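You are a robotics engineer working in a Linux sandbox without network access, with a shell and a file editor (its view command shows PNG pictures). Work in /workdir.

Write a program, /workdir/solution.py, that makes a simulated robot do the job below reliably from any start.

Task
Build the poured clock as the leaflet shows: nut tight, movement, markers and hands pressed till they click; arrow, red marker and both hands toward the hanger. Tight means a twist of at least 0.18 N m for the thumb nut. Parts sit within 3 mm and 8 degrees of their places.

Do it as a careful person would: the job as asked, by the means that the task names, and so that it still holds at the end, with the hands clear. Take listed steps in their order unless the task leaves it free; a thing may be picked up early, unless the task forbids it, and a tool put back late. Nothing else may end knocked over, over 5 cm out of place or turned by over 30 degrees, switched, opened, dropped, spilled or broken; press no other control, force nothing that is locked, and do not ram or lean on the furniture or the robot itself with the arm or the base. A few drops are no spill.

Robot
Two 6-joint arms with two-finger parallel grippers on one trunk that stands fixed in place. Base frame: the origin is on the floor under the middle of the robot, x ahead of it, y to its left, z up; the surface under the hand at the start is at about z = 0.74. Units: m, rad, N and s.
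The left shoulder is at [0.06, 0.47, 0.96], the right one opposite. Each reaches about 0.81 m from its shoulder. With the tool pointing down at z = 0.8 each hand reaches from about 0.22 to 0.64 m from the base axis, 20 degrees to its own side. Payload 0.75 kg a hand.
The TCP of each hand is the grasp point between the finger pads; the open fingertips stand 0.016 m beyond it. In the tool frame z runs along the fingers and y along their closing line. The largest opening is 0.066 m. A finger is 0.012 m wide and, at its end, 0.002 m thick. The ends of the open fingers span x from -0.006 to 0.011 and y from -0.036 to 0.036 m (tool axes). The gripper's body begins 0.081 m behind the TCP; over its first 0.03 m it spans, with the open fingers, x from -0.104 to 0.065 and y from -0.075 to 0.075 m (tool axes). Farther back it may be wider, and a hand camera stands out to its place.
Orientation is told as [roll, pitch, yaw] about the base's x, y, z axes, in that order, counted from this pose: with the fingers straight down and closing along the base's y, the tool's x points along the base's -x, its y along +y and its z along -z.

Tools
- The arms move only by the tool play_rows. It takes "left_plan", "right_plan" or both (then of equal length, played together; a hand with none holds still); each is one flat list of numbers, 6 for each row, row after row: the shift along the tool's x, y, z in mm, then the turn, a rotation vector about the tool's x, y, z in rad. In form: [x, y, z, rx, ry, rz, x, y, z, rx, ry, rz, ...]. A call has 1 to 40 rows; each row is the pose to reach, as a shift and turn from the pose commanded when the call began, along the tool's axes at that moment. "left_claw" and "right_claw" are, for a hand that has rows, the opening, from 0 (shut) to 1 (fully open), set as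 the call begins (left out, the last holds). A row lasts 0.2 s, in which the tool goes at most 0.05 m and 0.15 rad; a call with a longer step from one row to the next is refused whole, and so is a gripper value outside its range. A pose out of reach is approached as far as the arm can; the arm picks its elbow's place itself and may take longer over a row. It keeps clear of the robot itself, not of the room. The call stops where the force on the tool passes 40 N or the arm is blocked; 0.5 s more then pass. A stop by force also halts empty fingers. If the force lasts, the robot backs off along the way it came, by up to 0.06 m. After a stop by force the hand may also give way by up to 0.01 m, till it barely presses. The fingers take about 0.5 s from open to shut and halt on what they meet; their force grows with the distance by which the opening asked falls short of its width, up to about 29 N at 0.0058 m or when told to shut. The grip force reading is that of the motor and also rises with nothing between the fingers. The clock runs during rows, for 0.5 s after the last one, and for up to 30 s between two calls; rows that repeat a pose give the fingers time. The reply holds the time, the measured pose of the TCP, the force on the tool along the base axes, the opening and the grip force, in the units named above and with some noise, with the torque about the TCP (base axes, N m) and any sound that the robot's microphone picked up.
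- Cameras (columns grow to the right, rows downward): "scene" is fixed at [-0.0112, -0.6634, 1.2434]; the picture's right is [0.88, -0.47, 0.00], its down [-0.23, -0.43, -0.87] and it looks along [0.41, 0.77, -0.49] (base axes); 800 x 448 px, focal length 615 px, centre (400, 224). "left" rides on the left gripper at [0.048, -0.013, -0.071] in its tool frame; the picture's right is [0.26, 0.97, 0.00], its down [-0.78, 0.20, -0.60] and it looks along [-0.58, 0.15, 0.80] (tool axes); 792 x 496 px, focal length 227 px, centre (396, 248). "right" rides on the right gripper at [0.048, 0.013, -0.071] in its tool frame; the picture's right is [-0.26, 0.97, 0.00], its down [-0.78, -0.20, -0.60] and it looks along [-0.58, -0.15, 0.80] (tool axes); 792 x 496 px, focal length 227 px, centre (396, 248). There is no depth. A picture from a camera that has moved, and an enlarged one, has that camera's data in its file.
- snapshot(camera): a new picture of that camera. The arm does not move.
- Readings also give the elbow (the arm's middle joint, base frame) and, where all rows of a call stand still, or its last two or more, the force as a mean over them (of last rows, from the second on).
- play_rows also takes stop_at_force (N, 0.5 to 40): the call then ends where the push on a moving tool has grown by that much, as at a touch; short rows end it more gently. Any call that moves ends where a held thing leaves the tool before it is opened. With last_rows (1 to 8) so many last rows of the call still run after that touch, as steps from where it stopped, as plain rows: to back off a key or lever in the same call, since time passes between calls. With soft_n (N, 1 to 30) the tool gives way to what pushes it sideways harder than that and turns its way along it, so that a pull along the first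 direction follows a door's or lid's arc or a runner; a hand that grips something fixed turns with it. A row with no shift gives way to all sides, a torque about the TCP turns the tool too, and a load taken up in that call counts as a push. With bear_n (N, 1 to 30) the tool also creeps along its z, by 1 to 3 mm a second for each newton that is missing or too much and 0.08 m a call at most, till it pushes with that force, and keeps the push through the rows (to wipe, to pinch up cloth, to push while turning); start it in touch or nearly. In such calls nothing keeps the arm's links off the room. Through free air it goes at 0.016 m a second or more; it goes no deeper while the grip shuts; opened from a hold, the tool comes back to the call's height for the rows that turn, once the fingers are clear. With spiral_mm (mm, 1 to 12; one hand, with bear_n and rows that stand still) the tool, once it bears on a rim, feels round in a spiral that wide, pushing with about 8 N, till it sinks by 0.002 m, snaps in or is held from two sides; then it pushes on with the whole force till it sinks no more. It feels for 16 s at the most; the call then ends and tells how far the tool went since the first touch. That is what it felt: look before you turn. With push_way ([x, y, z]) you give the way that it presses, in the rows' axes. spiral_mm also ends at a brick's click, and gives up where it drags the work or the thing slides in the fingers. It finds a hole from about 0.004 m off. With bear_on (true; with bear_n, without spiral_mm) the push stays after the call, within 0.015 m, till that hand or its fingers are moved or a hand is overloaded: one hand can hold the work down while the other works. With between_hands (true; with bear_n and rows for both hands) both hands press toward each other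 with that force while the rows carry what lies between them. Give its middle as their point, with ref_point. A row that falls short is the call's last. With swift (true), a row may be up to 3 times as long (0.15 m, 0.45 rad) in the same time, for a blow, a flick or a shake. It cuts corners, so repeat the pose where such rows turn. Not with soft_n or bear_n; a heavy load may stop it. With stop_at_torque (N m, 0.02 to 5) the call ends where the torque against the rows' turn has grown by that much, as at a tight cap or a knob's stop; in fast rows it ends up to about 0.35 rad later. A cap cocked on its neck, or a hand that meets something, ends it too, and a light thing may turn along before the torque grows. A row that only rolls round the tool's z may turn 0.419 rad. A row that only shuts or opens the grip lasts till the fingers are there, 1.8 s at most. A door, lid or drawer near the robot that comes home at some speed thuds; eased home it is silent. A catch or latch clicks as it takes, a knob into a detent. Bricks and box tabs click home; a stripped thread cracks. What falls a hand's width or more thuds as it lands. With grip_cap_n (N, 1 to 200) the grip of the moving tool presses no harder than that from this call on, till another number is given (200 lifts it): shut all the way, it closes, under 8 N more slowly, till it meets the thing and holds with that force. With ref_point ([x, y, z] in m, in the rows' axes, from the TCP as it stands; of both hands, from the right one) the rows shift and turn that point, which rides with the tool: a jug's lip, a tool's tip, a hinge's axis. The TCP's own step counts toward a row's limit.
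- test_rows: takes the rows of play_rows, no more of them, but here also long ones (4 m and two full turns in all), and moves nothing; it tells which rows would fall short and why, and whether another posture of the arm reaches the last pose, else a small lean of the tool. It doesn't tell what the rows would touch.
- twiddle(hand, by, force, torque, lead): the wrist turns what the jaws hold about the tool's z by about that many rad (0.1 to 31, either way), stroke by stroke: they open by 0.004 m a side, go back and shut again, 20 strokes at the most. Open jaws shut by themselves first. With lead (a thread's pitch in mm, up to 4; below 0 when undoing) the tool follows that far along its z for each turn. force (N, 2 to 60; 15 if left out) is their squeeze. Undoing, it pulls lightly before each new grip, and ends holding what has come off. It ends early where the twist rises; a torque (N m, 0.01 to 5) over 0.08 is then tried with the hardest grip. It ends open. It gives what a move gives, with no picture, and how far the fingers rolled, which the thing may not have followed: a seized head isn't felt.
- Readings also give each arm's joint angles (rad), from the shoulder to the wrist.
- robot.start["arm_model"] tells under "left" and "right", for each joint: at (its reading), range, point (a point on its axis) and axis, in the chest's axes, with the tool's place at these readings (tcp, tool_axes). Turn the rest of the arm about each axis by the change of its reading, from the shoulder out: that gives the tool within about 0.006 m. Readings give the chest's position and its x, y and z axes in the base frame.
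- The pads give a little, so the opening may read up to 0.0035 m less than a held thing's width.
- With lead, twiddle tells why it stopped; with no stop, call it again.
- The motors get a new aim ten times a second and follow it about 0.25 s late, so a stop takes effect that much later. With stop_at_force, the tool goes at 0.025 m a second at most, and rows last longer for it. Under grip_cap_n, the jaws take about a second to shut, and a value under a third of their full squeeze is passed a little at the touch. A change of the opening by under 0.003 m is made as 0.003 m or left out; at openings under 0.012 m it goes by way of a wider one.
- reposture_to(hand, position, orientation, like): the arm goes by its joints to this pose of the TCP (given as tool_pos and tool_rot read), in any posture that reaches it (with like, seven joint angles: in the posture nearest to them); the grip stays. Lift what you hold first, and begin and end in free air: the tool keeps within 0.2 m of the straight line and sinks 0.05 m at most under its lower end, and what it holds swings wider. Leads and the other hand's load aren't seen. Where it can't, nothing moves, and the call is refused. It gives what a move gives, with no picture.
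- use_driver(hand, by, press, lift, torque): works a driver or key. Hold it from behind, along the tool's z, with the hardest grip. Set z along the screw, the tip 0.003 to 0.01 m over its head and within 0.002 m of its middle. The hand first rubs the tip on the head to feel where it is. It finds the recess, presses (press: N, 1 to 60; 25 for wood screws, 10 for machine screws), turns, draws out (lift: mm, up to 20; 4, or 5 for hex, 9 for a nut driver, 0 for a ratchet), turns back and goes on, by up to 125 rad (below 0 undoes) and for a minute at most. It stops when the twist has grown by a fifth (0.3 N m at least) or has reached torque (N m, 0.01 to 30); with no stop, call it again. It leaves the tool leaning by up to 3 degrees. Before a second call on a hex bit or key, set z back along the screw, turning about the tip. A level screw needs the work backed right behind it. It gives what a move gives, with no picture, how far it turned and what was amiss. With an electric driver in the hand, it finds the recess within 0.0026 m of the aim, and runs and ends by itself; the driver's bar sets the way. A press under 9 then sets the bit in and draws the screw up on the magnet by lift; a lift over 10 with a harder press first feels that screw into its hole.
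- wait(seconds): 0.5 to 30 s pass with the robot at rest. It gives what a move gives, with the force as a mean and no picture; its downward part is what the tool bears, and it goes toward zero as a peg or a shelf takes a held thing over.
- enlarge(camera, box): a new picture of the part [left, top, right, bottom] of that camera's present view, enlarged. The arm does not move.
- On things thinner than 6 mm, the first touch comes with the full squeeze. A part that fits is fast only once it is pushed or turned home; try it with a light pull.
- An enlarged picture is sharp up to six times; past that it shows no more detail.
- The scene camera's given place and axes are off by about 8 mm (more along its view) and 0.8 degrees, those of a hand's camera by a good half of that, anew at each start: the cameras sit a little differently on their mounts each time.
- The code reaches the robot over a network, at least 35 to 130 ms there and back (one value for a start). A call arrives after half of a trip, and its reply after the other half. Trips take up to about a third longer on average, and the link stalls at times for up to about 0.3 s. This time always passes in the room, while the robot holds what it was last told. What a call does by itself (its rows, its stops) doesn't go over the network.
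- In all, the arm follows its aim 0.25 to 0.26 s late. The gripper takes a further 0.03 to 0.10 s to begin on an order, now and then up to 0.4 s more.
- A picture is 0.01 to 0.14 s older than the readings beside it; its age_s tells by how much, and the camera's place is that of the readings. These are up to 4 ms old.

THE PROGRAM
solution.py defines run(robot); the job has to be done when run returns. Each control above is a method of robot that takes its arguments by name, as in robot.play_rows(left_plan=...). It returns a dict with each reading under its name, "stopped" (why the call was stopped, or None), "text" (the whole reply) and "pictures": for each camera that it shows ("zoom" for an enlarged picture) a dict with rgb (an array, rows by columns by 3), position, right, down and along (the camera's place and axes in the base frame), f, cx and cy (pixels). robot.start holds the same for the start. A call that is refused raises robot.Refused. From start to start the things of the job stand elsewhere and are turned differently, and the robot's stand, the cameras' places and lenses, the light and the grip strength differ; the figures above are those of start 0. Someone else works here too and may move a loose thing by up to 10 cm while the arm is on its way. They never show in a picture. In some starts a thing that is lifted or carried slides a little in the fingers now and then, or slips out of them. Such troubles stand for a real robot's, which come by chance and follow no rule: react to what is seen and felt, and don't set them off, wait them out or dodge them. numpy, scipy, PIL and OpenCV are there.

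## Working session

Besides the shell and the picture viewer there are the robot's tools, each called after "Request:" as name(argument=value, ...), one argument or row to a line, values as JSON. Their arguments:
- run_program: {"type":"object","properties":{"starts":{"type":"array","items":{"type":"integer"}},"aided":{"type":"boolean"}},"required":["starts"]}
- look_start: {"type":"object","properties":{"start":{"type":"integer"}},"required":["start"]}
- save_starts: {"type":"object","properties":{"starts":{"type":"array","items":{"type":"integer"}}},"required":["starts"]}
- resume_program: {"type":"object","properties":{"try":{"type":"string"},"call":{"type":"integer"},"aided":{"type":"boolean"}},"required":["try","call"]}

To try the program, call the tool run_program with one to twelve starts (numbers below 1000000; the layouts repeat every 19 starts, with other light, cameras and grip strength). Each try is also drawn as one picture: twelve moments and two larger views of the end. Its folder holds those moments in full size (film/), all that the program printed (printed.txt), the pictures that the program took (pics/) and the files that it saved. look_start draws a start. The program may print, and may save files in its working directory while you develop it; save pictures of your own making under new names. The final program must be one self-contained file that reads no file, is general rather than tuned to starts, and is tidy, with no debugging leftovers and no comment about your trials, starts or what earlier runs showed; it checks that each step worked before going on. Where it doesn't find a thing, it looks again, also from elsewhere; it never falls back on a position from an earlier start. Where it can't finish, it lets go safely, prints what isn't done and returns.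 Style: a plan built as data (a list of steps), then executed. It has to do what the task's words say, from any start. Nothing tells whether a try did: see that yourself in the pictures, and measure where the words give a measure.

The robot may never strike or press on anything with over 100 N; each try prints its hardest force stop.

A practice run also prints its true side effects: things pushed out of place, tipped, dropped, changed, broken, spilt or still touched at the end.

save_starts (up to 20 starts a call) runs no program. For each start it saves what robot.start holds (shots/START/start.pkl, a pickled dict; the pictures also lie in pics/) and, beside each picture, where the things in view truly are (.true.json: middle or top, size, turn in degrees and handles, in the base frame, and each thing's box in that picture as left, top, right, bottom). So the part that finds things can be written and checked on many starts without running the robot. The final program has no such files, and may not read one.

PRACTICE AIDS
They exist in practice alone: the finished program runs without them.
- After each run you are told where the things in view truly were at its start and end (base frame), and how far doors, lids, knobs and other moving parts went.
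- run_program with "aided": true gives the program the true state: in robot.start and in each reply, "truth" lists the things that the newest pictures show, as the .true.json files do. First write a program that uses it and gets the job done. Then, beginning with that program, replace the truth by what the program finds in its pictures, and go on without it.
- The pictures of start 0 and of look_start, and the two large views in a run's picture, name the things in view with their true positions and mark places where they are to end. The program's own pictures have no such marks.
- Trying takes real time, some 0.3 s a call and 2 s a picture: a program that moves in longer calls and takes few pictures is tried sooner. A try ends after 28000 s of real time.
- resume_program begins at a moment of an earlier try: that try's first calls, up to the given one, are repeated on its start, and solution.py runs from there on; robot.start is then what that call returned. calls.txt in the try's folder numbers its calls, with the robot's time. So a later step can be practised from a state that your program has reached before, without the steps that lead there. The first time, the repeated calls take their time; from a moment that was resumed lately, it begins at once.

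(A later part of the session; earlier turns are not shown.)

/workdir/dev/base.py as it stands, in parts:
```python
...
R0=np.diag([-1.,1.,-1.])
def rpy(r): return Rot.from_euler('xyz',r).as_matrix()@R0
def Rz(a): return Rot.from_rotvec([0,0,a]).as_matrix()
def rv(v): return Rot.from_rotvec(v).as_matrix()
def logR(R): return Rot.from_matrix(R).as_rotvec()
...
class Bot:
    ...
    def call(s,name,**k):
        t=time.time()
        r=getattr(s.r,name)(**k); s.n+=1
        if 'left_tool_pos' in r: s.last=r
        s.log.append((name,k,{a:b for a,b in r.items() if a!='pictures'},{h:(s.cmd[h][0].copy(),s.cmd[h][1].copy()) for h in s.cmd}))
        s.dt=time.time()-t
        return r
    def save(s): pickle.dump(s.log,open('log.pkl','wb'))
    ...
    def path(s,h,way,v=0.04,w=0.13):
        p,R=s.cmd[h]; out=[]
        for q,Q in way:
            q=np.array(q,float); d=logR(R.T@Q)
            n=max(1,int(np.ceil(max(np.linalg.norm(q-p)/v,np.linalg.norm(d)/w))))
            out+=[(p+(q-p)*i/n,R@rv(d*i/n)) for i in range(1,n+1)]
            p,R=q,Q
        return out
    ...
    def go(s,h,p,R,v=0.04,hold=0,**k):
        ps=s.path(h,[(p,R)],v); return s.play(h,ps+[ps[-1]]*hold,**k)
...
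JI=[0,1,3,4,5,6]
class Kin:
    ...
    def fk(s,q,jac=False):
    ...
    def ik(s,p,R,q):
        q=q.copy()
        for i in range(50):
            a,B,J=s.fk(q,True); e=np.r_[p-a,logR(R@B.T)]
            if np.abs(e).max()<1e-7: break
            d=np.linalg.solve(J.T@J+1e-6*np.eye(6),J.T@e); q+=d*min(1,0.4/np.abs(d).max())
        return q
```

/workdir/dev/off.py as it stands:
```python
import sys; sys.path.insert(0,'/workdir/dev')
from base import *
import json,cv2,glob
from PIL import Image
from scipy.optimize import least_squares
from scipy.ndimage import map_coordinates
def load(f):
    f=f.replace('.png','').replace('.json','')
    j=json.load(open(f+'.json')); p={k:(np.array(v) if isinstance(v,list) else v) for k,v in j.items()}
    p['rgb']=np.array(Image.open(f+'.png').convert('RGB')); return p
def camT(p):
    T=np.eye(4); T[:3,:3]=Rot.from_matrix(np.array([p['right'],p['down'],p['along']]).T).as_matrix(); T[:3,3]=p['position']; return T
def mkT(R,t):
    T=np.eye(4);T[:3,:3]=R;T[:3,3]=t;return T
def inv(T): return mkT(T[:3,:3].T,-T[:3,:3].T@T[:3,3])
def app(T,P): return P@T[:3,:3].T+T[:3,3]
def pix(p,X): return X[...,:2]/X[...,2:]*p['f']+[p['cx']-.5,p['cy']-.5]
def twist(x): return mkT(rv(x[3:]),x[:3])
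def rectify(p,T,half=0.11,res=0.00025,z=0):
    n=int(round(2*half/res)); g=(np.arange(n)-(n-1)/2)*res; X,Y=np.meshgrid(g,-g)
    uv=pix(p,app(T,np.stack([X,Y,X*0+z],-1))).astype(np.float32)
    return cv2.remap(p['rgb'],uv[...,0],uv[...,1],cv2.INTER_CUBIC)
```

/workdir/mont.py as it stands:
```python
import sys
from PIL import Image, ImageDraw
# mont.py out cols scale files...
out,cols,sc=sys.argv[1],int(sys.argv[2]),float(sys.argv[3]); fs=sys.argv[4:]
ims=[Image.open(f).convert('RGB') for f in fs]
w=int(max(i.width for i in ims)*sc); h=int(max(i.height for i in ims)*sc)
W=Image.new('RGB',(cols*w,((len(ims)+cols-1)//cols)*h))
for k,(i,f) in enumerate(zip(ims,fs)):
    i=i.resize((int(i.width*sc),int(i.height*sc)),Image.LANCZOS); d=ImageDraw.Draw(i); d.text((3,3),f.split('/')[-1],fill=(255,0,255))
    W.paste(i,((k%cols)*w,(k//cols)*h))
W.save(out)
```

View /workdir/pics/m.png

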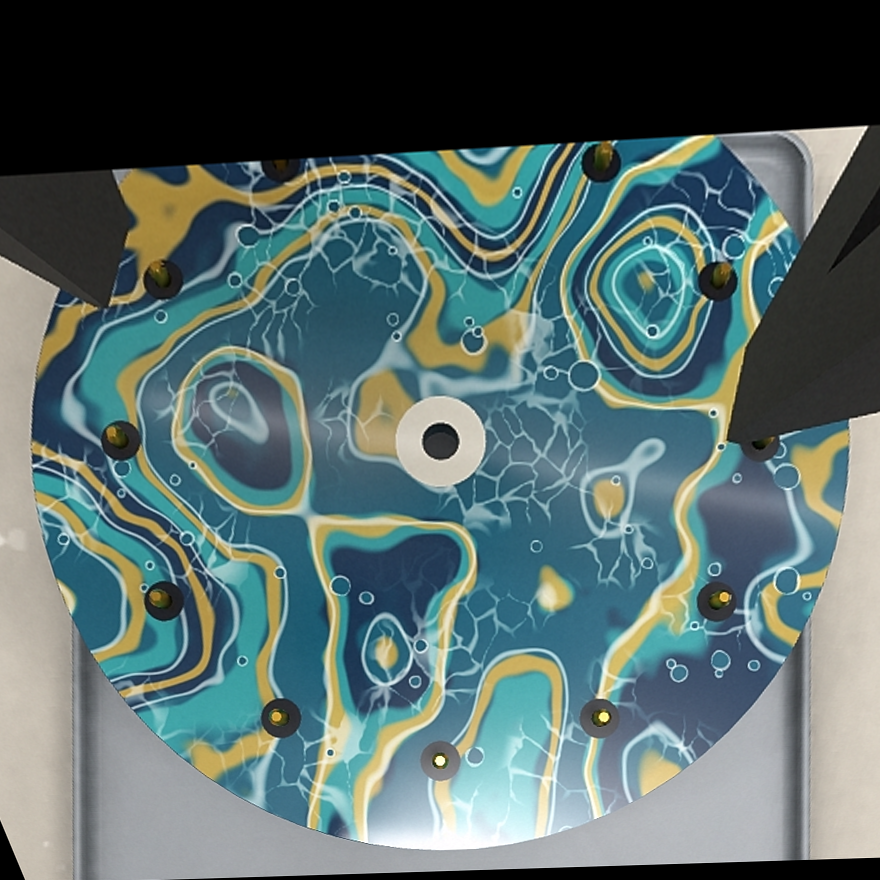

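```bash
cd /workdir; cat > an3.py <<'EOF'
import sys; sys.path.insert(0,'dev')
from off import *
p=load('runs/003_start0/pics/003_zoom')
D=mkT(Rz(np.radians(-81)),[0.447,0.381,0.793]); 
obj=np.array([[0,0,0]]+[[0.078*np.sin(k*np.pi/6),0.078*np.cos(k*np.pi/6),0] for k in (3,4,5,6,7,8,9,10,2,1)],float)
pts=np.array([[414,348],[214,340],[227,236],[304,144],[427,111],[545,155],[613,252],[615,358],[568,444],[251,428],[320,486]],float)
K=np.array([[p['f'],0,p['cx']-.5],[0,p['f'],p['cy']-.5],[0,0,1]])
ok,r,t=cv2.solvePnP(obj,pts,K,None); T=mkT(rv(r.ravel()),t.ravel())
RES=0.0005;H=0.11;N=440
def gray(rgb):
    g=rgb.astype(np.float32)@np.float32([.6,.4,0]); return cv2.GaussianBlur(g,(0,0),1.0)-cv2.GaussianBlur(g,(0,0),5)
def w2(u): return np.c_[(u[:,0]-(N-1)/2)*RES,-(u[:,1]-(N-1)/2)*RES,0*u[:,0]]
ref=rectify(p,T,res=RES); G=gray(ref)
sift=cv2.SIFT_create(1500)
def feats(rgb): 
    k,d=sift.detectAndCompute((rgb@[.6,.4,0]).astype(np.uint8),None); return np.array([a.pt for a in k]),d
k0,d0=feats(ref)
def refine(p,T,P,uv):
    f=lambda x:(pix(p,app(T@twist(x),P))-uv).ravel()
    s=least_squares(f,np.zeros(6),loss='cauchy',f_scale=0.3,x_scale=[.001]*3+[.01]*3); return T@twist(s.x),s.fun.reshape(-1,2)
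def track(p,T):
    k,d=feats(rectify(p,T,res=RES)); m=cv2.BFMatcher().knnMatch(d0,d,k=2); m=[a for a,b in m if a.distance<.8*b.distance]
    P=w2(k0[[a.queryIdx for a in m]]); uv=pix(p,app(T,w2(k[[a.trainIdx for a in m]]))); ok=np.linalg.norm(P,axis=1)<0.097; P,uv=P[ok],uv[ok]
    _,inl=cv2.findHomography(P[:,:2],uv,cv2.RANSAC,2.0); inl=inl.ravel()>0
    T,_=refine(p,T,P[inl],uv[inl])
    for it in range(2):
        g=gray(rectify(p,T,res=RES)); A=[];B=[]
        for y in range(30,N-30,14):
            for x in range(30,N-30,14):
                if np.hypot(x-219.5,y-219.5)*RES>0.09: continue
                a=G[y-10:y+11,x-10:x+11]
                if a.std()<4: continue
                c=cv2.matchTemplate(g[y-14:y+15,x-14:x+15],a,cv2.TM_CCOEFF_NORMED); j,i=np.unravel_index(c.argmax(),c.shape)
                if c.max()<.85 or min(i,j)==0 or max(i,j)==8: continue
                Hh=np.array([[c[j,i+1]-2*c[j,i]+c[j,i-1],(c[j+1,i+1]+c[j-1,i-1]-c[j+1,i-1]-c[j-1,i+1])/4],[0,c[j+1,i]-2*c[j,i]+c[j-1,i]]]);Hh[1,0]=Hh[0,1]
                if np.linalg.eigvalsh(Hh).max()>-0.03: continue
                d=-np.linalg.solve(Hh,[(c[j,i+1]-c[j,i-1])/2,(c[j+1,i]-c[j-1,i])/2])
                A.append((x,y));B.append((x+i-4+d[0],y+j-4+d[1]))
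        P=w2(np.array(A,float)); uv=pix(p,app(T,w2(np.array(B)))); T,e=refine(p,T,P,uv)
    return T,P,uv,e
out=[]
for f in sorted(glob.glob('runs/004_start0/pics/*left.png'))[1:-1]:
    q=load(f)
    try: T,P,uv,e=track(q,inv(camT(q))@D)
    except Exception as ex: print(f,ex); continue
    W=D@inv(T); C=camT(q)
    print(f[-12:],len(P),np.round(np.median(np.abs(e)),2),np.round((W[:3,3]-q['position'])*1000,1),np.round(np.degrees(logR(W[:3,:3]@C[:3,:3].T)),2))
    out.append((f,T,P,uv,C))
pickle.dump(out,open('pics/tr4.pkl','wb'))
EOF
python3 an3.py
```

```text
002_left.png 302 0.04 [-4.7  1.8 -1.4] [-2.07  2.44 -4.01]
006_left.png 292 0.04 [-4.2  1.9 -1.7] [-2.07  2.47 -4.06]
010_left.png 289 0.04 [-4.5  1.8 -1.6] [-2.16  2.43 -4.06]
013_left.png 289 0.04 [-4.2  2.  -1.6] [-2.28  2.45 -4.  ]
016_left.png 289 0.04 [-4.6  1.9 -1.7] [-2.09  2.39 -4.09]
020_left.png 291 0.04 [-4.4  1.8 -1.7] [-2.16  2.44 -4.06]
023_left.png 282 0.04 [-4.2  1.9 -1.3] [-2.05  2.37 -4.12]
026_left.png 289 0.04 [-4.5  1.9 -1.8] [-2.11  2.43 -4.1 ]
030_left.png 287 0.04 [-4.6  1.9 -1.4] [-2.04  2.4  -4.09]
033_left.png 290 0.04 [-4.7  1.7 -1.5] [-2.13  2.42 -4.1 ]
036_left.png 290 0.04 [-4.5  1.9 -1.5] [-2.11  2.43 -4.09]
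040_left.png 293 0.04 [-4.4  1.9 -1.8] [-2.09  2.42 -4.08]
043_left.png 290 0.04 [-4.4  2.1 -1.7] [-2.1   2.41 -4.11]
049_left.png 308 0.04 [-3.4  1.6 -1.7] [-1.95  2.56 -3.71]
051_left.png 338 0.03 [-5.2  1.6 -2.2] [-2.22  2.39 -4.23]
054_left.png 313 0.05 [-1.9 -1.5 -1.9] [-2.16  2.51 -4.07]
056_left.png 302 0.05 [ 2.1 -2.  -3.3] [-2.33  2.49 -4.08]
058_left.png 296 0.07 [ 6.1 -0.  -5.7] [-2.32  2.5  -4.01]
062_left.png 309 0.05 [-3.   5.1 -3.5] [-1.79  2.51 -3.9 ]
065_left.png 308 0.06 [ 0.8  7.1 -5.8] [-1.8   2.51 -3.92]
067_left.png 308 0.08 [ 4.9  6.6 -7.5] [-1.99  2.52 -3.93]
070_left.png 267 0.04 [-5.1  3.7 -2.4] [-1.04  5.07 -2.26]
072_left.png 295 0.05 [-2.   0.3  0.3] [-2.97 -1.05 -4.28]
074_left.png 286 0.04 [-2.4  3.2  3.9] [-5.02  2.36 -3.69]
077_left.png 321 0.04 [-1.5  4.5 -8.4] [ 1.69  2.64 -2.12]
079_left.png 277 0.04 [-3.4  0.9 -2.4] [-1.64  2.79 -3.67]
081_left.png 192 0.04 [-2.7  1.9 -0.5] [-1.53  3.26 -4.52]
083_left.png 96 0.07 [ 0.2  1.5 -1.6] [-0.81  3.45 -4.68]
```

```bash
cd /workdir; cat > an4.py <<'EOF'
import sys; sys.path.insert(0,'dev')
from off import *
out=pickle.load(open('pics/tr4.pkl','rb')); st=pickle.load(open('shots/0/start.pkl','rb')); K=Kin(st['arm_model']['left'])
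D=mkT(Rz(np.radians(-81)),[0.447,0.381,0.793])
tool=mkT(rpy(st['left_tool_rot']),st['left_tool_pos']); X=inv(tool)@camT(st['pictures']['left']); print(X)
L=pickle.load(open('runs/004_start0/log.pkl','rb'))
qs=[np.array(L[i-1][2]['left_joint angles'])[JI] for i,l in enumerate(L) if l[0]=='snapshot']
data=[]
for (f,T,P,uv,C),q in zip(out,qs):
    Tt=C@inv(X); q=K.ik(Tt[:3,3],Tt[:3,:3],q); data.append((q,Tt,T))
data=data[11:]
for q,Tt,T in data:
    W=D@inv(T)@inv(X); print(q,np.round((W[:3,3]-Tt[:3,3])*1000,1),np.round(np.degrees(logR(W[:3,:3]@Tt[:3,:3].T)),2), np.round((K.ik(W[:3,3],W[:3,:3],q)-q)*1000,0))
def fit(model,n,name):
    def f(x):
        r=[]
        for q,Tt,T in data:
            W=model(x[12:],q,Tt); E=inv(D@twist(x[:6])@inv(T)@inv(X@twist(x[6:12])))@W
            r+=list(E[:3,3]/0.0003)+list(logR(E[:3,:3])/0.001)
        return np.r_[r,x[:3]/0.001,x[3:5]/0.002,x[5]/0.01,x[6:9]/0.004,x[9:12]/0.008,x[12:]/0.1]
    s=least_squares(f,np.zeros(12+n),x_scale=0.01); r=s.fun[:6*len(data)].reshape(-1,6)
    print(name,'rms mm',r[:,:3].std(0)*.3,'mrad',r[:,3:].std(0)); print('   D',s.x[:6]*1000,'\n   X',s.x[6:12]*1000,'\n   m',s.x[12:]*1000)
def A(x,q,Tt): p,R=K.fk(q+x[:6]); return mkT(R,p)
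fit(A,6,'offsets')
def B(x,q,Tt): p,R=K.fk(q+x[:6]); return mkT(R,p+x[6:9])
fit(B,9,'offsets+shift')
def C(x,q,Tt): p,R=K.fk(q+x[:6]+x[6:12]*(q-data[0][0])); return mkT(R,p)
fit(C,12,'offsets+gain')
def C(x,q,Tt): p,R=K.fk(q+x[:6]+x[6:12]*(q-data[0][0])); return mkT(R,p+x[12:15])
fit(C,15,'offsets+gain+shift')
EOF
python3 an4.py
```

```text
[[ 0.2551 -0.7771 -0.5754  0.0471]
 [ 0.9669  0.2041  0.1531 -0.0121]
 [-0.0016 -0.5954  0.8034 -0.0722]
 [ 0.      0.      0.      1.    ]]
[0.2072 0.33   1.6675 0.0176 1.1396 0.2126] [-6.9 -4.  -4. ] [-2.09  2.42 -4.08] [ -8.  10.   0.  47.  27. -98.]
[0.2072 0.3303 1.6682 0.0176 1.1393 0.1897] [-7.  -3.9 -3.9] [-2.1   2.41 -4.11] [ -8.  10.   1.  47.  27. -98.]
[0.2231 0.3264 1.8445 0.0192 0.9804 0.2063] [-6.2 -3.8 -4. ] [-1.95  2.56 -3.71] [ -8.  15.  -6.  48.  31. -99.]
[0.2242 0.1871 1.7365 0.0195 1.2396 0.2069] [-7.7 -4.5 -4.4] [-2.22  2.39 -4.23] [ -7.   7.   8.  46.  21. -96.]
[0.225  0.2383 1.7893 0.015  1.1031 1.0053] [-2.4 -6.1 -4.5] [-2.16  2.51 -4.07] [ -7.  26. -20.  50.  33. -99.]
[0.2249 0.2433 1.7921 0.0136 1.0959 1.8099] [ 2.1 -4.1 -4.5] [-2.33  2.49 -4.08] [ -15.   37.  -37.   53.   38. -109.]
[0.2229 0.2479 1.7908 0.0147 1.0999 2.6102] [ 4.5  0.1 -4.7] [-2.32  2.5  -4.01] [ -26.   42.  -44.   52.   41. -118.]
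[ 0.2213  0.241   1.8028  0.0194  1.094  -0.587 ] [-8.1  0.2 -4.3] [-1.79  2.51 -3.9 ] [ -16.    6.    8.   43.   25. -103.]
[ 0.2193  0.2425  1.8005  0.0185  1.1018 -1.3821] [-5.8  4.4 -4.5] [-1.8   2.51 -3.92] [ -27.   11.    2.   41.   27. -113.]
[ 0.2194  0.2464  1.7956  0.0174  1.0993 -2.1808] [-1.1  6.2 -4.8] [-1.99  2.52 -3.93] [ -35.   24.  -16.   45.   33. -123.]
[ 0.4382  0.362   1.7081 -0.4482  1.3239  0.5992] [-8.8  0.8 -7.2] [-1.04  5.07 -2.26] [-11.  14.   1.  43.  24. -90.]
[-0.0132  0.2517  1.872   0.5801  1.0938 -0.3045] [-2.8 -6.8  2.7] [-2.97 -1.05 -4.28] [  -5.    9.   -4.   47.   35. -102.]
[0.178  0.5568 1.3848 0.1041 1.6936 0.1581] [-5.6 -4.8  3.2] [-5.02  2.36 -3.69] [ -9.   7.  -6.  47.  37. -99.]
[ 0.3471 -0.1028  2.3569 -0.3657  0.4449  0.6463] [ -3.    3.  -11.5] [ 1.69  2.64 -2.12] [-11.  32.  -5.  34.  15. -82.]
[ 0.3236 -0.1057  2.259   0.0136  0.9826  0.3107] [-6.4 -4.1 -4.9] [-1.64  2.79 -3.67] [ -8.  20.  -2.  49.  22. -99.]
[0.5516 0.375  1.4945 0.0077 1.2751 1.1455] [-4.2 -2.5 -3.2] [-1.53  3.26 -4.52] [ -13.   20.  -20.   52.   38. -106.]
[0.7887 0.4397 1.3262 0.0006 1.3772 1.9841] [-0.3  0.  -2.6] [-0.81  3.45 -4.68] [ -21.   26.  -33.   51.   42. -111.]
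offsets rms mm [0.3175 0.2143 0.2855] mrad [1.4496 2.0025 1.1448]
   D [-1.6194 -4.5915  5.5688  3.5135  2.7402  8.3325] 
   X [-3.2085 -5.5881 -1.1007  2.1732  0.3853  1.8378] 
   m [-18.1156  -5.5699  -3.6644  43.2287  44.1845 -96.1194]
offsets+shift rms mm [0.2927 0.1873 0.208 ] mrad [1.4153 1.98   1.0941]
   D [ 0.0001 -0.0006  0.0008  5.3154  1.5209 -0.0799] 
   X [-3.1934 -5.2381 -1.6406  2.0808  0.2674  1.7449] 
   m [ -9.4389 -10.7603  -2.3531  43.5102  46.033  -95.9029   5.8798   2.4091  -7.9373]
offsets+gain rms mm [0.3161 0.1845 0.2167] mrad [1.5102 1.9035 0.9681]
   D [-1.2122 -3.6126  4.637   2.8552  2.7609  8.7988] 
   X [-3.2215 -5.5287 -1.1627  2.0642  0.3834  1.8375] 
   m [-18.1691  -0.9224  -7.3343  43.5392  43.4477 -95.9281  -2.5867  -7.6443  -1.6445  -1.1851  -1.1646  -0.8091]
offsets+gain+shift rms mm [0.2452 0.1706 0.1832] mrad [1.4724 1.8305 0.7705]
   D [ 0.0001 -0.0006  0.0008  5.085   2.1766 -0.0833] 
   X [-3.2008 -5.2362 -1.6823  2.1344  0.2851  1.759 ] 
   m [ -9.6864 -10.628   -1.6494  42.954   45.6418 -95.8056   0.291   -5.0818  -3.7281  -0.8006  -3.3821  -0.6915   5.9129   2.152   -7.7007]
```

```bash
cd /workdir
cat > dev/e3.py <<'EOF'
def run(robot):
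    b=Bot(robot)
    for h in ('left','right'): b.cmd[h]=(b.cmd[h][0],R0.copy())
    b.go('left',[0.30,0.15,0.80],rpy([0,0,0]))
    b.go('left',[0.27,0.20,0.80],rpy([0,0,0]))
    for c in (1,0.5,0.2,0.0):
        r=b.go('left',*b.cmd['left'],hold=2,claw=c); print(c,r['left_width'],r['left_gripper_force'],r['clock'])
        b.call('snapshot',camera='left')
        b.call('enlarge',camera='left',box=[300,160,500,285] if c>.3 else [334,175,466,258])
    b.go('right',[0.30,-0.15,0.85],rpy([0,0,0]),claw=0.3)
    b.go('right',[0.28,0.04,0.85],rpy([0,-0.7,1.57]))
    b.call('snapshot',camera='right')
    b.call('snapshot',camera='scene')
    b.go('left',[0.27,0.20,0.85],rpy([0,0,0]),claw=0.4)
    b.call('snapshot',camera='right')
    b.go('left',[0.27,0.20,0.85],rpy([0,0,-1.57]),claw=0.4)
    b.call('snapshot',camera='right')
    b.save()
EOF
cat dev/base.py dev/e3.py > solution.py
cat > an5.py <<'EOF'
import sys; sys.path.insert(0,'dev')
from off import *
for s in range(19):
    st=pickle.load(open(f'shots/{s}/start.pkl','rb')); o=[]
    for h in ('left','right'):
        X=inv(mkT(rpy(st[h+'_tool_rot']),st[h+'_tool_pos']))@camT(st['pictures'][h]); o+=[np.round(X[:3,3]*1000,1),np.round(X[:3,2],2),np.round(X[:3,0],2)]
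    print(s,*o, st['pictures']['scene']['f'],st['pictures']['left']['rgb'].shape)
K=Kin(st['arm_model']['right']); print(np.linalg.norm(np.diff(np.vstack([K.pt,K.tcp]),axis=0),axis=1),K.rng)
EOF
python3 an5.py
```

```text
0 [ 47.1 -12.1 -72.2] [-0.58  0.15  0.8 ] [ 0.26  0.97 -0.  ] [ 48.5  13.  -71.6] [-0.58 -0.15  0.8 ] [-0.26  0.97 -0.  ] 615.4 (496, 792, 3)
1 [ 47.2 -12.4 -72.1] [-0.58  0.15  0.8 ] [0.26 0.97 0.  ] [ 48.3  13.  -71.5] [-0.58 -0.15  0.8 ] [-0.26  0.97  0.  ] 522.7 (496, 792, 3)
2 [ 48.  -11.7 -72. ] [-0.58  0.15  0.8 ] [ 0.26  0.97 -0.  ] [ 48.6  12.2 -71.6] [-0.58 -0.15  0.8 ] [-0.26  0.97  0.  ] 615.4 (496, 792, 3)
3 [ 48.  -11.5 -72.2] [-0.58  0.15  0.8 ] [0.26 0.97 0.  ] [ 48.5  12.8 -71.6] [-0.58 -0.15  0.8 ] [-0.26  0.97  0.  ] 615.4 (496, 792, 3)
4 [ 48.9 -12.1 -72.1] [-0.58  0.15  0.8 ] [0.26 0.97 0.  ] [ 47.9  12.1 -71.4] [-0.58 -0.15  0.8 ] [-0.26  0.97 -0.  ] 578.4 (496, 792, 3)
5 [ 47.1 -12.8 -71.9] [-0.57  0.15  0.8 ] [ 0.26  0.97 -0.  ] [ 48.5  12.7 -71.5] [-0.58 -0.15  0.8 ] [-0.25  0.97  0.  ] 615.4 (496, 792, 3)
6 [ 46.5 -11.9 -68.8] [-0.58  0.15  0.8 ] [0.26 0.97 0.  ] [ 47.5  12.4 -71.3] [-0.58 -0.15  0.8 ] [-0.26  0.97  0.  ] 615.4 (496, 792, 3)
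7 [ 48.2 -12.1 -71.9] [-0.58  0.15  0.8 ] [ 0.26  0.97 -0.  ] [ 48.   12.4 -71.2] [-0.58 -0.15  0.8 ] [-0.26  0.97  0.  ] 607.6 (496, 792, 3)
8 [ 49.3 -12.6 -72.4] [-0.58  0.15  0.8 ] [0.26 0.97 0.  ] [ 47.8  12.4 -71.6] [-0.58 -0.15  0.8 ] [-0.26  0.97  0.  ] 604.4 (496, 792, 3)
9 [ 48.3 -11.7 -72.1] [-0.58  0.15  0.8 ] [0.26 0.97 0.  ] [ 48.5  12.4 -71.2] [-0.58 -0.15  0.8 ] [-0.25  0.97  0.  ] 485.1 (496, 792, 3)
10 [ 47.4 -12.3 -71.9] [-0.58  0.15  0.8 ] [ 0.25  0.97 -0.  ] [ 48.3  12.8 -71.5] [-0.58 -0.15  0.8 ] [-0.26  0.97  0.  ] 560.2 (496, 792, 3)
11 [ 47.2 -13.4 -71.9] [-0.58  0.15  0.8 ] [ 0.26  0.97 -0.  ] [ 48.2  12.8 -71.4] [-0.58 -0.15  0.8 ] [-0.26  0.97 -0.  ] 573.9 (496, 792, 3)
12 [ 48.1 -11.2 -72.4] [-0.58  0.15  0.8 ] [ 0.26  0.97 -0.  ] [ 48.5  12.2 -71.6] [-0.58 -0.15  0.8 ] [-0.26  0.97 -0.  ] 615.4 (496, 792, 3)
13 [ 49.  -12.1 -72.1] [-0.58  0.15  0.8 ] [ 0.26  0.97 -0.  ] [ 47.8  12.6 -71.3] [-0.58 -0.15  0.8 ] [-0.26  0.97  0.  ] 575.7 (496, 792, 3)
14 [ 48.9 -12.  -72.5] [-0.58  0.15  0.8 ] [ 0.26  0.97 -0.  ] [ 48.1  12.2 -71.8] [-0.58 -0.15  0.8 ] [-0.26  0.97 -0.  ] 615.4 (496, 792, 3)
15 [ 48.8 -12.8 -72.2] [-0.58  0.15  0.8 ] [ 0.26  0.97 -0.  ] [ 47.7  12.6 -71.2] [-0.58 -0.15  0.8 ] [-0.26  0.97  0.  ] 615.4 (496, 792, 3)
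16 [ 47.6 -11.6 -72.5] [-0.58  0.15  0.8 ] [ 0.26  0.97 -0.  ] [ 48.2  12.4 -71.7] [-0.58 -0.15  0.8 ] [-0.26  0.97 -0.  ] 568.0 (496, 792, 3)
17 [ 49.1 -13.1 -72.4] [-0.58  0.16  0.8 ] [ 0.26  0.97 -0.  ] [ 47.6  12.6 -71.5] [-0.58 -0.15  0.8 ] [-0.25  0.97 -0.  ] 573.1 (496, 792, 3)
18 [ 47.9 -13.6 -72.3] [-0.58  0.15  0.8 ] [0.26 0.97 0.  ] [ 47.7  13.  -71.6] [-0.58 -0.15  0.8 ] [-0.26  0.97 -0.  ] 563.2 (496, 792, 3)
[0.0481 0.3058 0.2    0.1    0.1047 0.095 ] [[-3.0543  3.0543]
 [-1.8151  1.2217]
 [ 0.0349  3.1067]
 [-3.0543  3.0543]
 [-1.8326  2.1991]
 [-3.0543  3.0543]]
```

Request:
run_program(
  starts=[0],
)

```text
start 0: the program ran to its end; ended at 18 s after 22 calls; force stops 0; side effects: none; picture: runs/005_start0/film.png
truly, at the start (base frame, m): clock case middle [0.391, 0.11, 0.753], turned -78.0 degrees; poured dial middle [0.447, 0.381, 0.792], turned -81.0 degrees; rubber washer middle [0.442, -0.126, 0.754], turned 89.0 degrees; clock movement middle [0.291, 0.356, 0.771], turned -81.0 degrees; thumb nut middle [0.496, -0.149, 0.748], turned -31.0 degrees; twelve marker middle [0.285, -0.224, 0.75], turned 89.0 degrees; hour marker middle [0.334, -0.277, 0.75], turned 89.0 degrees; hour marker middle [0.287, -0.12, 0.75], turned 89.0 degrees; quarter marker middle [0.336, -0.173, 0.75], turned 89.0 degrees; hour marker middle [0.385, -0.226, 0.75], turned 89.0 degrees; hour marker middle [0.284, -0.276, 0.75], turned 89.0 degrees; quarter marker middle [0.387, -0.122, 0.75], turned 89.0 degrees; hour marker middle [0.286, -0.172, 0.75], turned 89.0 degrees; hour marker middle [0.335, -0.225, 0.75], turned 89.0 degrees; quarter marker middle [0.384, -0.278, 0.75], turned 89.0 degrees; hour marker middle [0.337, -0.121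, 0.75], turned 89.0 degrees
truly, at the end (base frame, m): clock case middle [0.391, 0.11, 0.753], turned -78.0 degrees; poured dial middle [0.447, 0.381, 0.792], turned -81.0 degrees; rubber washer middle [0.442, -0.126, 0.754], turned 89.0 degrees; clock movement middle [0.291, 0.356, 0.771], turned -81.0 degrees; thumb nut middle [0.496, -0.149, 0.748], turned -31.0 degrees; twelve marker middle [0.285, -0.224, 0.75], turned 89.0 degrees; hour marker middle [0.334, -0.277, 0.75], turned 89.0 degrees; hour marker middle [0.287, -0.12, 0.75], turned 89.0 degrees; quarter marker middle [0.336, -0.173, 0.75], turned 89.0 degrees; hour marker middle [0.385, -0.226, 0.75], turned 89.0 degrees; hour marker middle [0.284, -0.276, 0.75], turned 89.0 degrees; quarter marker middle [0.387, -0.122, 0.75], turned 89.0 degrees; hour marker middle [0.286, -0.172, 0.75], turned 89.0 degrees; hour marker middle [0.335, -0.225, 0.75], turned 89.0 degrees; quarter marker middle [0.384, -0.278, 0.75], turned 89.0 degrees; hour marker middle [0.337, -0.121, 0.75], turned 89.0 degrees
1 0.0661 0.1 3.7
0.5 0.0331 0.1 5.1
0.2 0.013 0.0 6.6
0.0 0.0 22.4 8.1
```

```bash
cd /workdir; d=$(ls -d runs/* | tail -1); cd $d/pics; python3 /workdir/mont.py /workdir/pics/m.png 2 1 $(ls *zoom.png) $(ls *right.png | tail -2)
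```

```text
(no output)
```

View /workdir/pics/m.png

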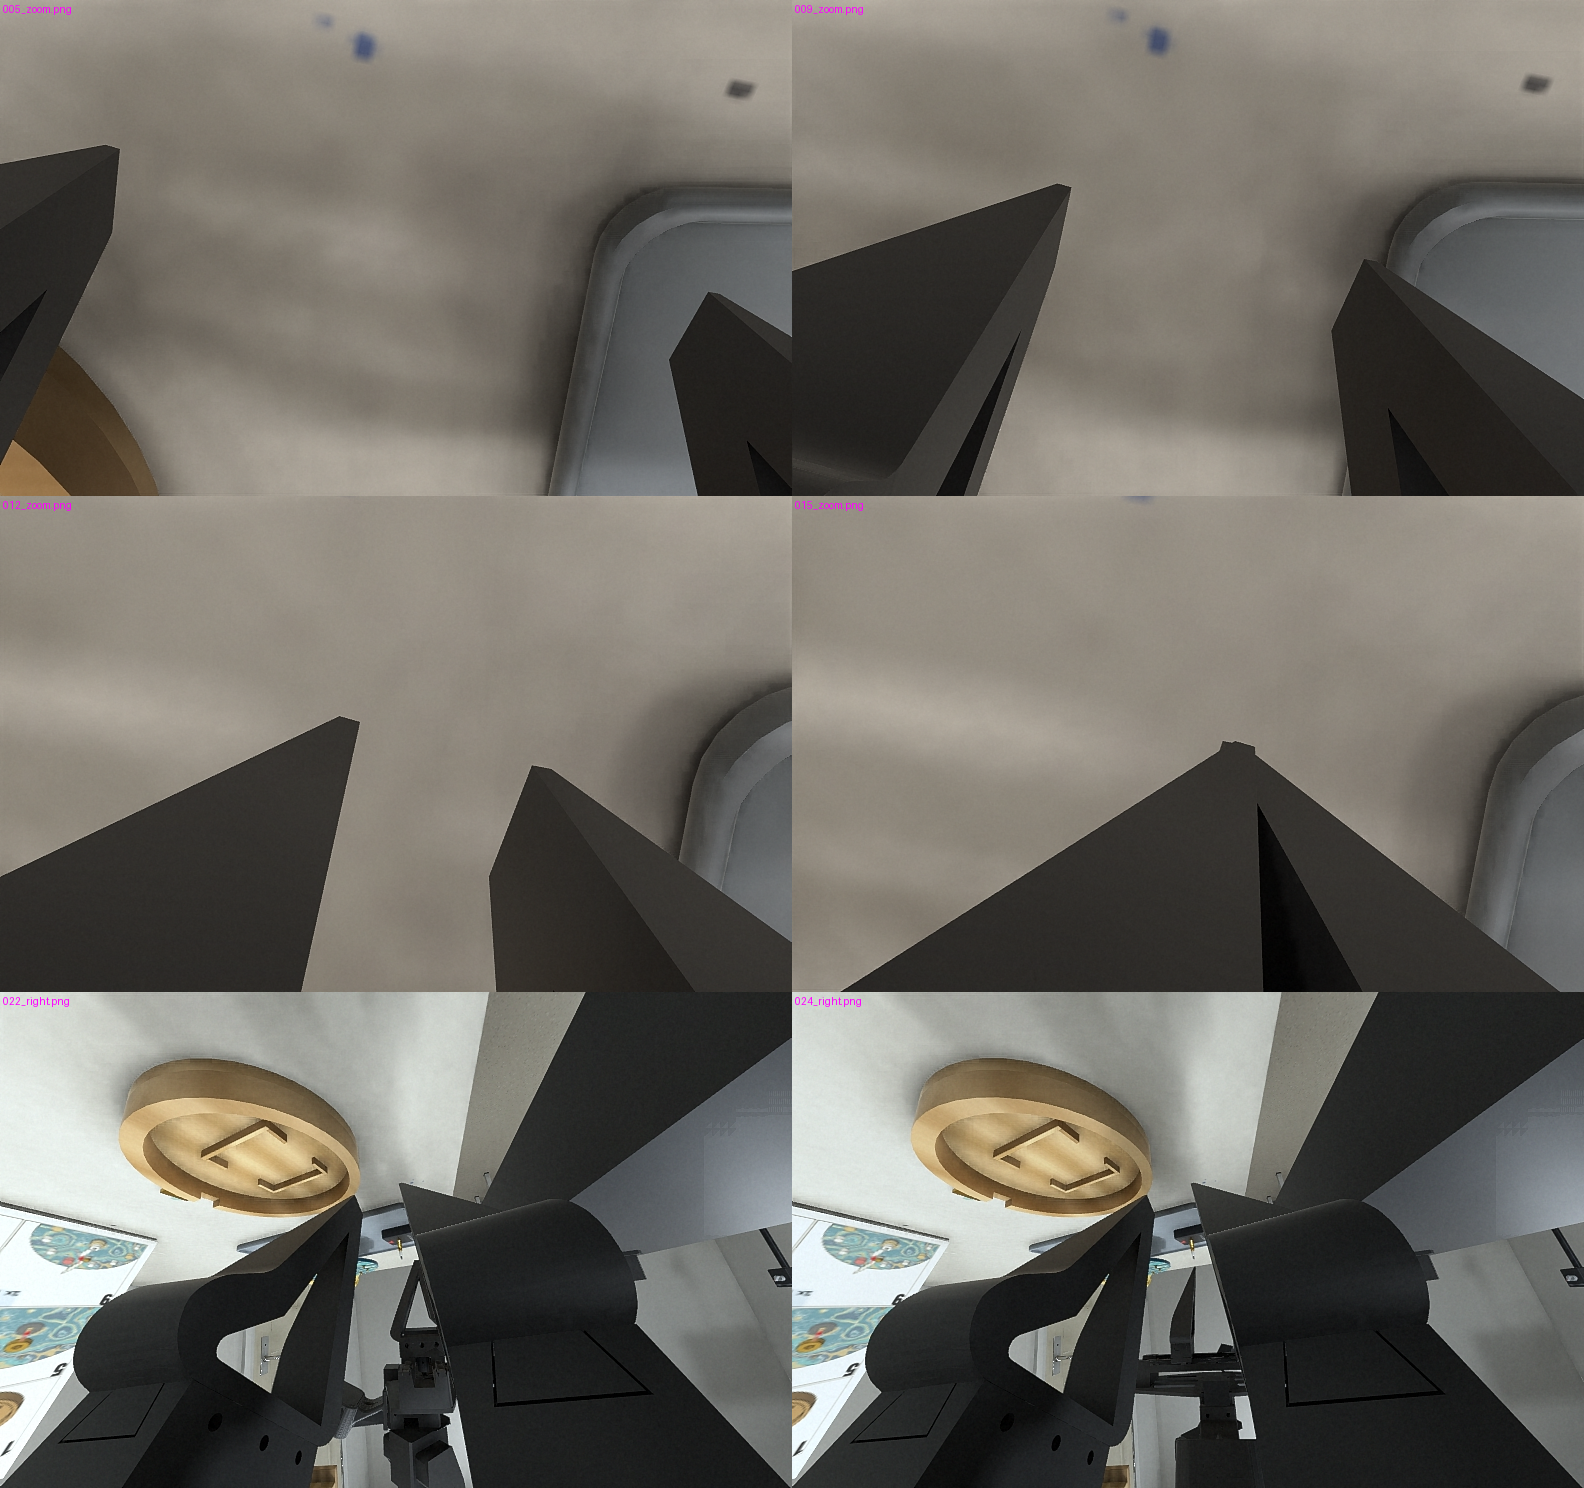

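```bash
cd /workdir; cat > an6.py <<'EOF'
import sys; sys.path.insert(0,'dev')
from off import *
def lines(g,w,cam):
    a,b,t,si,sm,sx,sy,gap=g
    out=[]
    for s in (1,-1):
        y=s*(w/2+gap); ip=np.array([a,y,.016]); im=np.array([b,y,.016]); op=np.array([a,y+s*t,.016])
        inside=np.array([0,y+s*0.004,0.0])
        L=[(op,op+0.03*np.array([sx,s*sy,-1]),12)]
        if s*(cam[1]-y)>0: L.append((ip,ip+0.03*np.array([si,0,-1]),12))
        else: L+= [(ip,im,6),(im,im+0.03*np.array([sm,0,-1]),12)]
        L.append((ip,op,2))
        for A,B,n in L:
            k=(np.arange(n)+.7)/(n+.4)
            out.append((A+k[:,None]*(B-A),np.tile(B-A,(n,1)),np.tile(inside+[0.002,0,0],(n,1))))
    return [np.vstack(z) for z in zip(*out)]
def geom(p,X,g,w,cam):
    P,T,I=lines(g,w,cam); Xi=inv(X); u=pix(p,app(Xi,P)); t=pix(p,app(Xi,P+T*.01))-u; n=np.c_[t[:,1],-t[:,0]]; n/=np.linalg.norm(n,axis=1)[:,None]
    n*=np.sign(((u-pix(p,app(Xi,I)))*n).sum(1))[:,None]; return u,n
def samp(im,uv): return cv2.remap(im,uv[...,0].astype(np.float32),uv[...,1].astype(np.float32),cv2.INTER_LINEAR,borderMode=cv2.BORDER_REPLICATE)
def meas(p,u,n,W):
    s=np.arange(-W,W+.1,.5); v=samp(p['g'],u[:,None]+s[None,:,None]*n[:,None])
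    d=(v[:,4:]-v[:,:-4])/(v[:,4:]+v[:,:-4]+30); k=d[:,1:-1].argmax(1)+1; i=np.arange(len(k))
    d=v[:,4:]-v[:,:-4]; k=np.clip(k,3,d.shape[1]-4); k=k-2+np.stack([d[i,k+j] for j in range(-2,3)]).argmax(0); k=np.clip(k,1,d.shape[1]-2)
    a,b,c=d[i,k-1],d[i,k],d[i,k+1]; o=s[k+2]+np.clip(0.25*(a-c)/(a-2*b+c-1e-9),-.5,.5)
    return u+o[:,None]*n,(b>30)&(u[:,0]>3)&(u[:,0]<788)&(u[:,1]<492)
g0=np.array([.006,-.006,.002,.3,0,.3,.55,0])
cams=[]
for s in range(19):
    st=pickle.load(open(f'shots/{s}/start.pkl','rb'))
    for h in ('left','right'):
        X=inv(mkT(rpy(st[h+'_tool_rot']),st[h+'_tool_pos']))@camT(st['pictures'][h]); v=[(st['pictures'][h],st[h+'_width'])]
        if s==0 and h=='left': v+=[(load(f'runs/005_start0/pics/{n}'),w) for n,w in (('005_zoom',.0661),('009_zoom',.0331),('012_zoom',.013))]
        for p,w in v: p['g']=cv2.GaussianBlur(p['rgb'].astype(np.float32).max(2),(0,0),.6)
        cams.append([X,v,np.zeros(6)])
def XX(X,x): return mkT(rv(x[3:])@X[:3,:3],X[:3,3]+x[:3])
for c in cams:
    X,v,x=c; p,w=v[0]; best=-1e9; dark=cv2.GaussianBlur(np.clip(p['g'],70,130),(0,0),1.5)
    for d in np.mgrid[-12:13:2,-12:13:2,-12:13:2].reshape(3,-1).T*.001:
        u,n=geom(p,XX(X,np.r_[d,0,0,0]),g0,w,X[:3,3]); sc=(samp(dark,(u+4*n)[None])-samp(dark,(u-4*n)[None])).sum()
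        if sc>best: best=sc; c[2]=np.r_[d,0,0,0]
g=g0.copy()
for W in (10,6,4,3):
    M=[[(lambda u,n:(*meas(p,u,n,W*(p['f']/227)**.7),n))(*geom(p,XX(X,x),g,w,X[:3,3]+x[:3])) for p,w in v] for X,v,x in cams]
    cp=[X[:3,3]+x[:3] for X,v,x in cams]
    def res(i,g,x):
        X,v,_=cams[i]
        return np.concatenate([(((geom(p,XX(X,x),g,w,cp[i])[0]-m)*n).sum(1)/(0.15*W/3))[ok] for (p,w),(m,ok,n) in zip(v,M[i])])
    def rob(r): return np.sign(r)*np.sqrt(4*np.log1p(r*r/4))
    def f(z): return np.concatenate([np.r_[rob(res(i,z[:8],z[8+6*i:14+6*i])),z[8+6*i:14+6*i]/([.003]*3+[.005]*3)] for i in range(len(cams))]+[(z[:8]-g0)/[.001,.001,.001,.3,.3,.3,.3,.001]])
    from scipy.sparse import lil_matrix
    z=np.r_[g,np.concatenate([c[2] for c in cams])]; S=lil_matrix((len(f(z)),len(z))); r0=0
    for i in range(len(cams)):
        n=len(res(i,g,cams[i][2]))+6; S[r0:r0+n,8+6*i:14+6*i]=1; r0+=n
    S[:,:8]=1
    from scipy.optimize._numdiff import approx_derivative
    for it in range(8):
        J=approx_derivative(f,z,sparsity=S.tocsr(),method='2-point',abs_step=1e-6).toarray(); z=z-np.linalg.solve(J.T@J,J.T@f(z))
    g=z[:8]
    for i,c in enumerate(cams): c[2]=z[8+6*i:14+6*i]
    print(W,np.round(g*[1000,1000,1000,1,1,1,1,1000],3),np.median(np.abs(np.concatenate([res(i,g,c[2]) for i,c in enumerate(cams)])))*0.15*W/3)
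A=np.array([c[2] for c in cams])*1000; print(np.round(A[:8],1),A.mean(0),A.std(0),np.abs(A).max(0)); print([round(float(np.median(np.abs(res(i,g,c[2])))),1) for i,c in enumerate(cams)])
print(np.round(Rot.from_matrix([c[0][:3,:3] for c in cams[::2]]).mean().as_rotvec(),4),np.round(Rot.from_matrix([c[0][:3,:3] for c in cams[1::2]]).mean().as_rotvec(),4))
EOF
time python3 an6.py
```

```text
10 [ 8.348 -2.333  0.609 -0.001 -0.156  0.232  0.194  0.294] 0.2642366285416096
6 [  8.275  -1.477 -14.015  -0.302  -0.168   2.833   3.969   0.062] 0.3697432228277944Traceback (most recent call last):
  File "/workdir/an6.py", line 58, in <module>
    J=approx_derivative(f,z,sparsity=S.tocsr(),method='2-point',abs_step=1e-6).toarray(); z=z-np.linalg.solve(J.T@J,J.T@f(z))
      ~~~~~~~~~~~~~~~~~^^^^^^^^^^^^^^^^^^^^^^^^^^^^^^^^^^^^^^^^^^^^^^^^^^^^^^^
    f0 = fun_wrapped(x0)
    f = np.atleast_1d(self.fun(x, *self.args, **self.kwargs))
                      ~~~~~~~~^^^^^^^^^^^^^^^^^^^^^^^^^^^^^^
  File "/workdir/an6.py", line 50, in f
    def f(z): return np.concatenate([np.r_[rob(res(i,z[:8],z[8+6*i:14+6*i])),z[8+6*i:14+6*i]/([.003]*3+[.005]*3)] for i in range(len(cams))]+[(z[:8]-g0)/[.001,.001,.001,.3,.3,.3,.3,.001]])
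                                               ~~~^^^^^^^^^^^^^^^^^^^^^^^^^
  File "/workdir/an6.py", line 48, in res
    return np.concatenate([(((geom(p,XX(X,x),g,w,cp[i])[0]-m)*n).sum(1)/(0.15*W/3))[ok] for (p,w),(m,ok,n) in zip(v,M[i])])
                              ~~~~~~~~~~~~~~~~~~~~~~~~~~~~^~
ValueError: operands could not be broadcast together with shapes (64,2) (58,2) 

real	0m17.887s
user	0m19.622s
sys	0m0.244s
```

```bash
cd /workdir; cat > an6b.py <<'EOF'
import sys; sys.path.insert(0,'dev')
from off import *
st=pickle.load(open('shots/0/start.pkl','rb')); X=inv(mkT(rpy(st['left_tool_rot']),st['left_tool_pos']))@camT(st['pictures']['left'])
obs=[('005',.0661,-1,dict(ip=(120,149),op=(105,145),im=(112,233),o=(0,164),m=(0,465))),('005',.0661,1,dict(ip=(709,292),op=(718,294),im=(669,359),o=(792,342),m=(698,496))),
('009',.0331,-1,dict(ip=(279,187),op=(265,184),im=(263,266),o=(0,271),m=(187,496))),('009',.0331,1,dict(ip=(572,259),op=(583,261),im=(540,330),o=(792,398),m=(557,496))),
('012',.013,-1,dict(ip=(360,226),op=(340,220),o=(0,381),i=(302,496))),('012',.013,1,dict(ip=(532,270),op=(552,273),im=(489,381),o=(792,441),m=(496,496),i=(695,496)))]
P={n:load(f'runs/005_start0/pics/{n}_zoom') for n in ('005','009','012')}
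def f(z):
    a,b,t,si,sm,sx,sy,gap=z[:8]; x=z[8:]; Xi=inv(mkT(rv(x[3:])@X[:3,:3],X[:3,3]+x[:3])); r=[]
    for n,w,s,o in obs:
        y=s*(w/2+gap); c=dict(ip=np.array([a,y,.016]),im=np.array([b,y,.016]),op=np.array([a,y+s*t,.016])); pr=lambda Q:pix(P[n],app(Xi,Q))+.5
        for k,v in o.items():
            if k in c: r+=list(pr(c[k])-v)
            else:
                A,d={'o':('op',[sx,s*sy,-1]),'m':('im',[sm,0,-1]),'i':('ip',[si,0,-1])}[k]; u=pr(c[A]); e=pr(c[A]+.02*np.array(d))-u; e/=np.linalg.norm(e); r.append(e[0]*(v[1]-u[1])-e[1]*(v[0]-u[0]))
    return np.r_[r,(a+b)/.0002,x[:3]/.004,x[3:]/.005]
s=least_squares(f,np.r_[.006,-.006,.002,.3,0,.3,.55,0,np.zeros(6)],x_scale='jac'); print(s.x[:8]*[1000,1000,1000,1,1,1,1,1000],s.x[8:]*1000,np.round(s.fun,1))
EOF
python3 an6b.py
```

```text
[        5.136         -5.1381         1.3925         0.3553        -0.1529   5968146.4529 -10181858.9253        -0.0629] [ 1.6883  5.4946  0.593  80.0306 13.1842 72.7894] [  2.2  11.    4.2  12.4   8.3  10.8  28.5   5.2  10.7  -9.8  13.9  -9.3  15.3  -2.4   0.   15.1  -3.8   4.3  -2.6   4.7   1.5   6.6  -0.7   7.6   1.8  -6.7
   3.2  -6.1   6.4  -1.  -30.6  -2.3  -7.5   0.6  -6.7   2.7 -56.9   2.3  -3.6  -7.4  -4.7  -6.6   5.6  -0.6 -27.7  -7.7  -0.1  -0.    0.4   1.4   0.1  16.
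   2.6  14.6]
```

```bash
cd /workdir; cat >> an6b.py <<'EOF'
print({n:(p['f'],p['cx'],p['cy']) for n,p in P.items()})
print(np.round(f(np.r_[.006,-.006,.002,.3,0,.3,.55,0,np.zeros(6)]),0))
s=least_squares(lambda z:np.r_[f(z),(z[3:7]-[.3,0,.3,.55])/.5],np.r_[.006,-.006,.002,.3,0,.3,.55,0,np.zeros(6)],x_scale=[.001]*3+[.1]*4+[.001]*4+[.01]*3); print(s.x[:8]*[1000,1000,1000,1,1,1,1,1000],s.x[8:]*1000,np.round(s.fun,1))
EOF
python3 an6b.py | tail -n +3
```

```text
   2.6  14.6]
{'005': (898.1, 380.2, 349.0), '009': (898.1, 380.2, 349.0), '012': (1355.3, 372.1, 436.2)}
[ -43.  -45.  -48.  -46.  -42.  -26.  -67.  -70.  -36.  -44.  -28.  -42.  -40.  -27.   44.   -5.  -41.  -44.  -46.  -45.  -43.  -26. -132.  -38.  -36.  -44.
  -30.  -42.  -40.  -27.   67.  -19.  -61.  -66.  -69.  -67. -213.   49.  -57.  -68.  -50.  -64.  -60.  -42.   88.  -57.    9.    0.    0.    0.    0.    0.
    0.    0.]
[ 5.2457 -5.2516  1.0874  0.3551 -0.1269  0.325   0.2155  0.761 ] [ 4.7489  3.4713 -1.7009 76.7558 -5.3021 39.7056] [  5.2   3.4  10.3   5.1   8.7   1.7  -1.   -1.9   2.9  -1.8   2.9  -1.7   5.5   2.2   9.8   3.5  -5.6   0.2  -1.3   0.9  -2.7   0.6 -11.6  -1.2   1.6  -1.3
  -0.2  -1.1   3.7   1.4   1.6  -5.4 -15.4  -2.6  -9.7   0.1   1.3   9.1   2.7  -1.9  -3.3  -1.6   7.6   0.6 -13.6  -5.4  -1.8  -0.    1.2   0.9  -0.4  15.4
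  -1.1   7.9   0.1  -0.3   0.1  -0.7]
```

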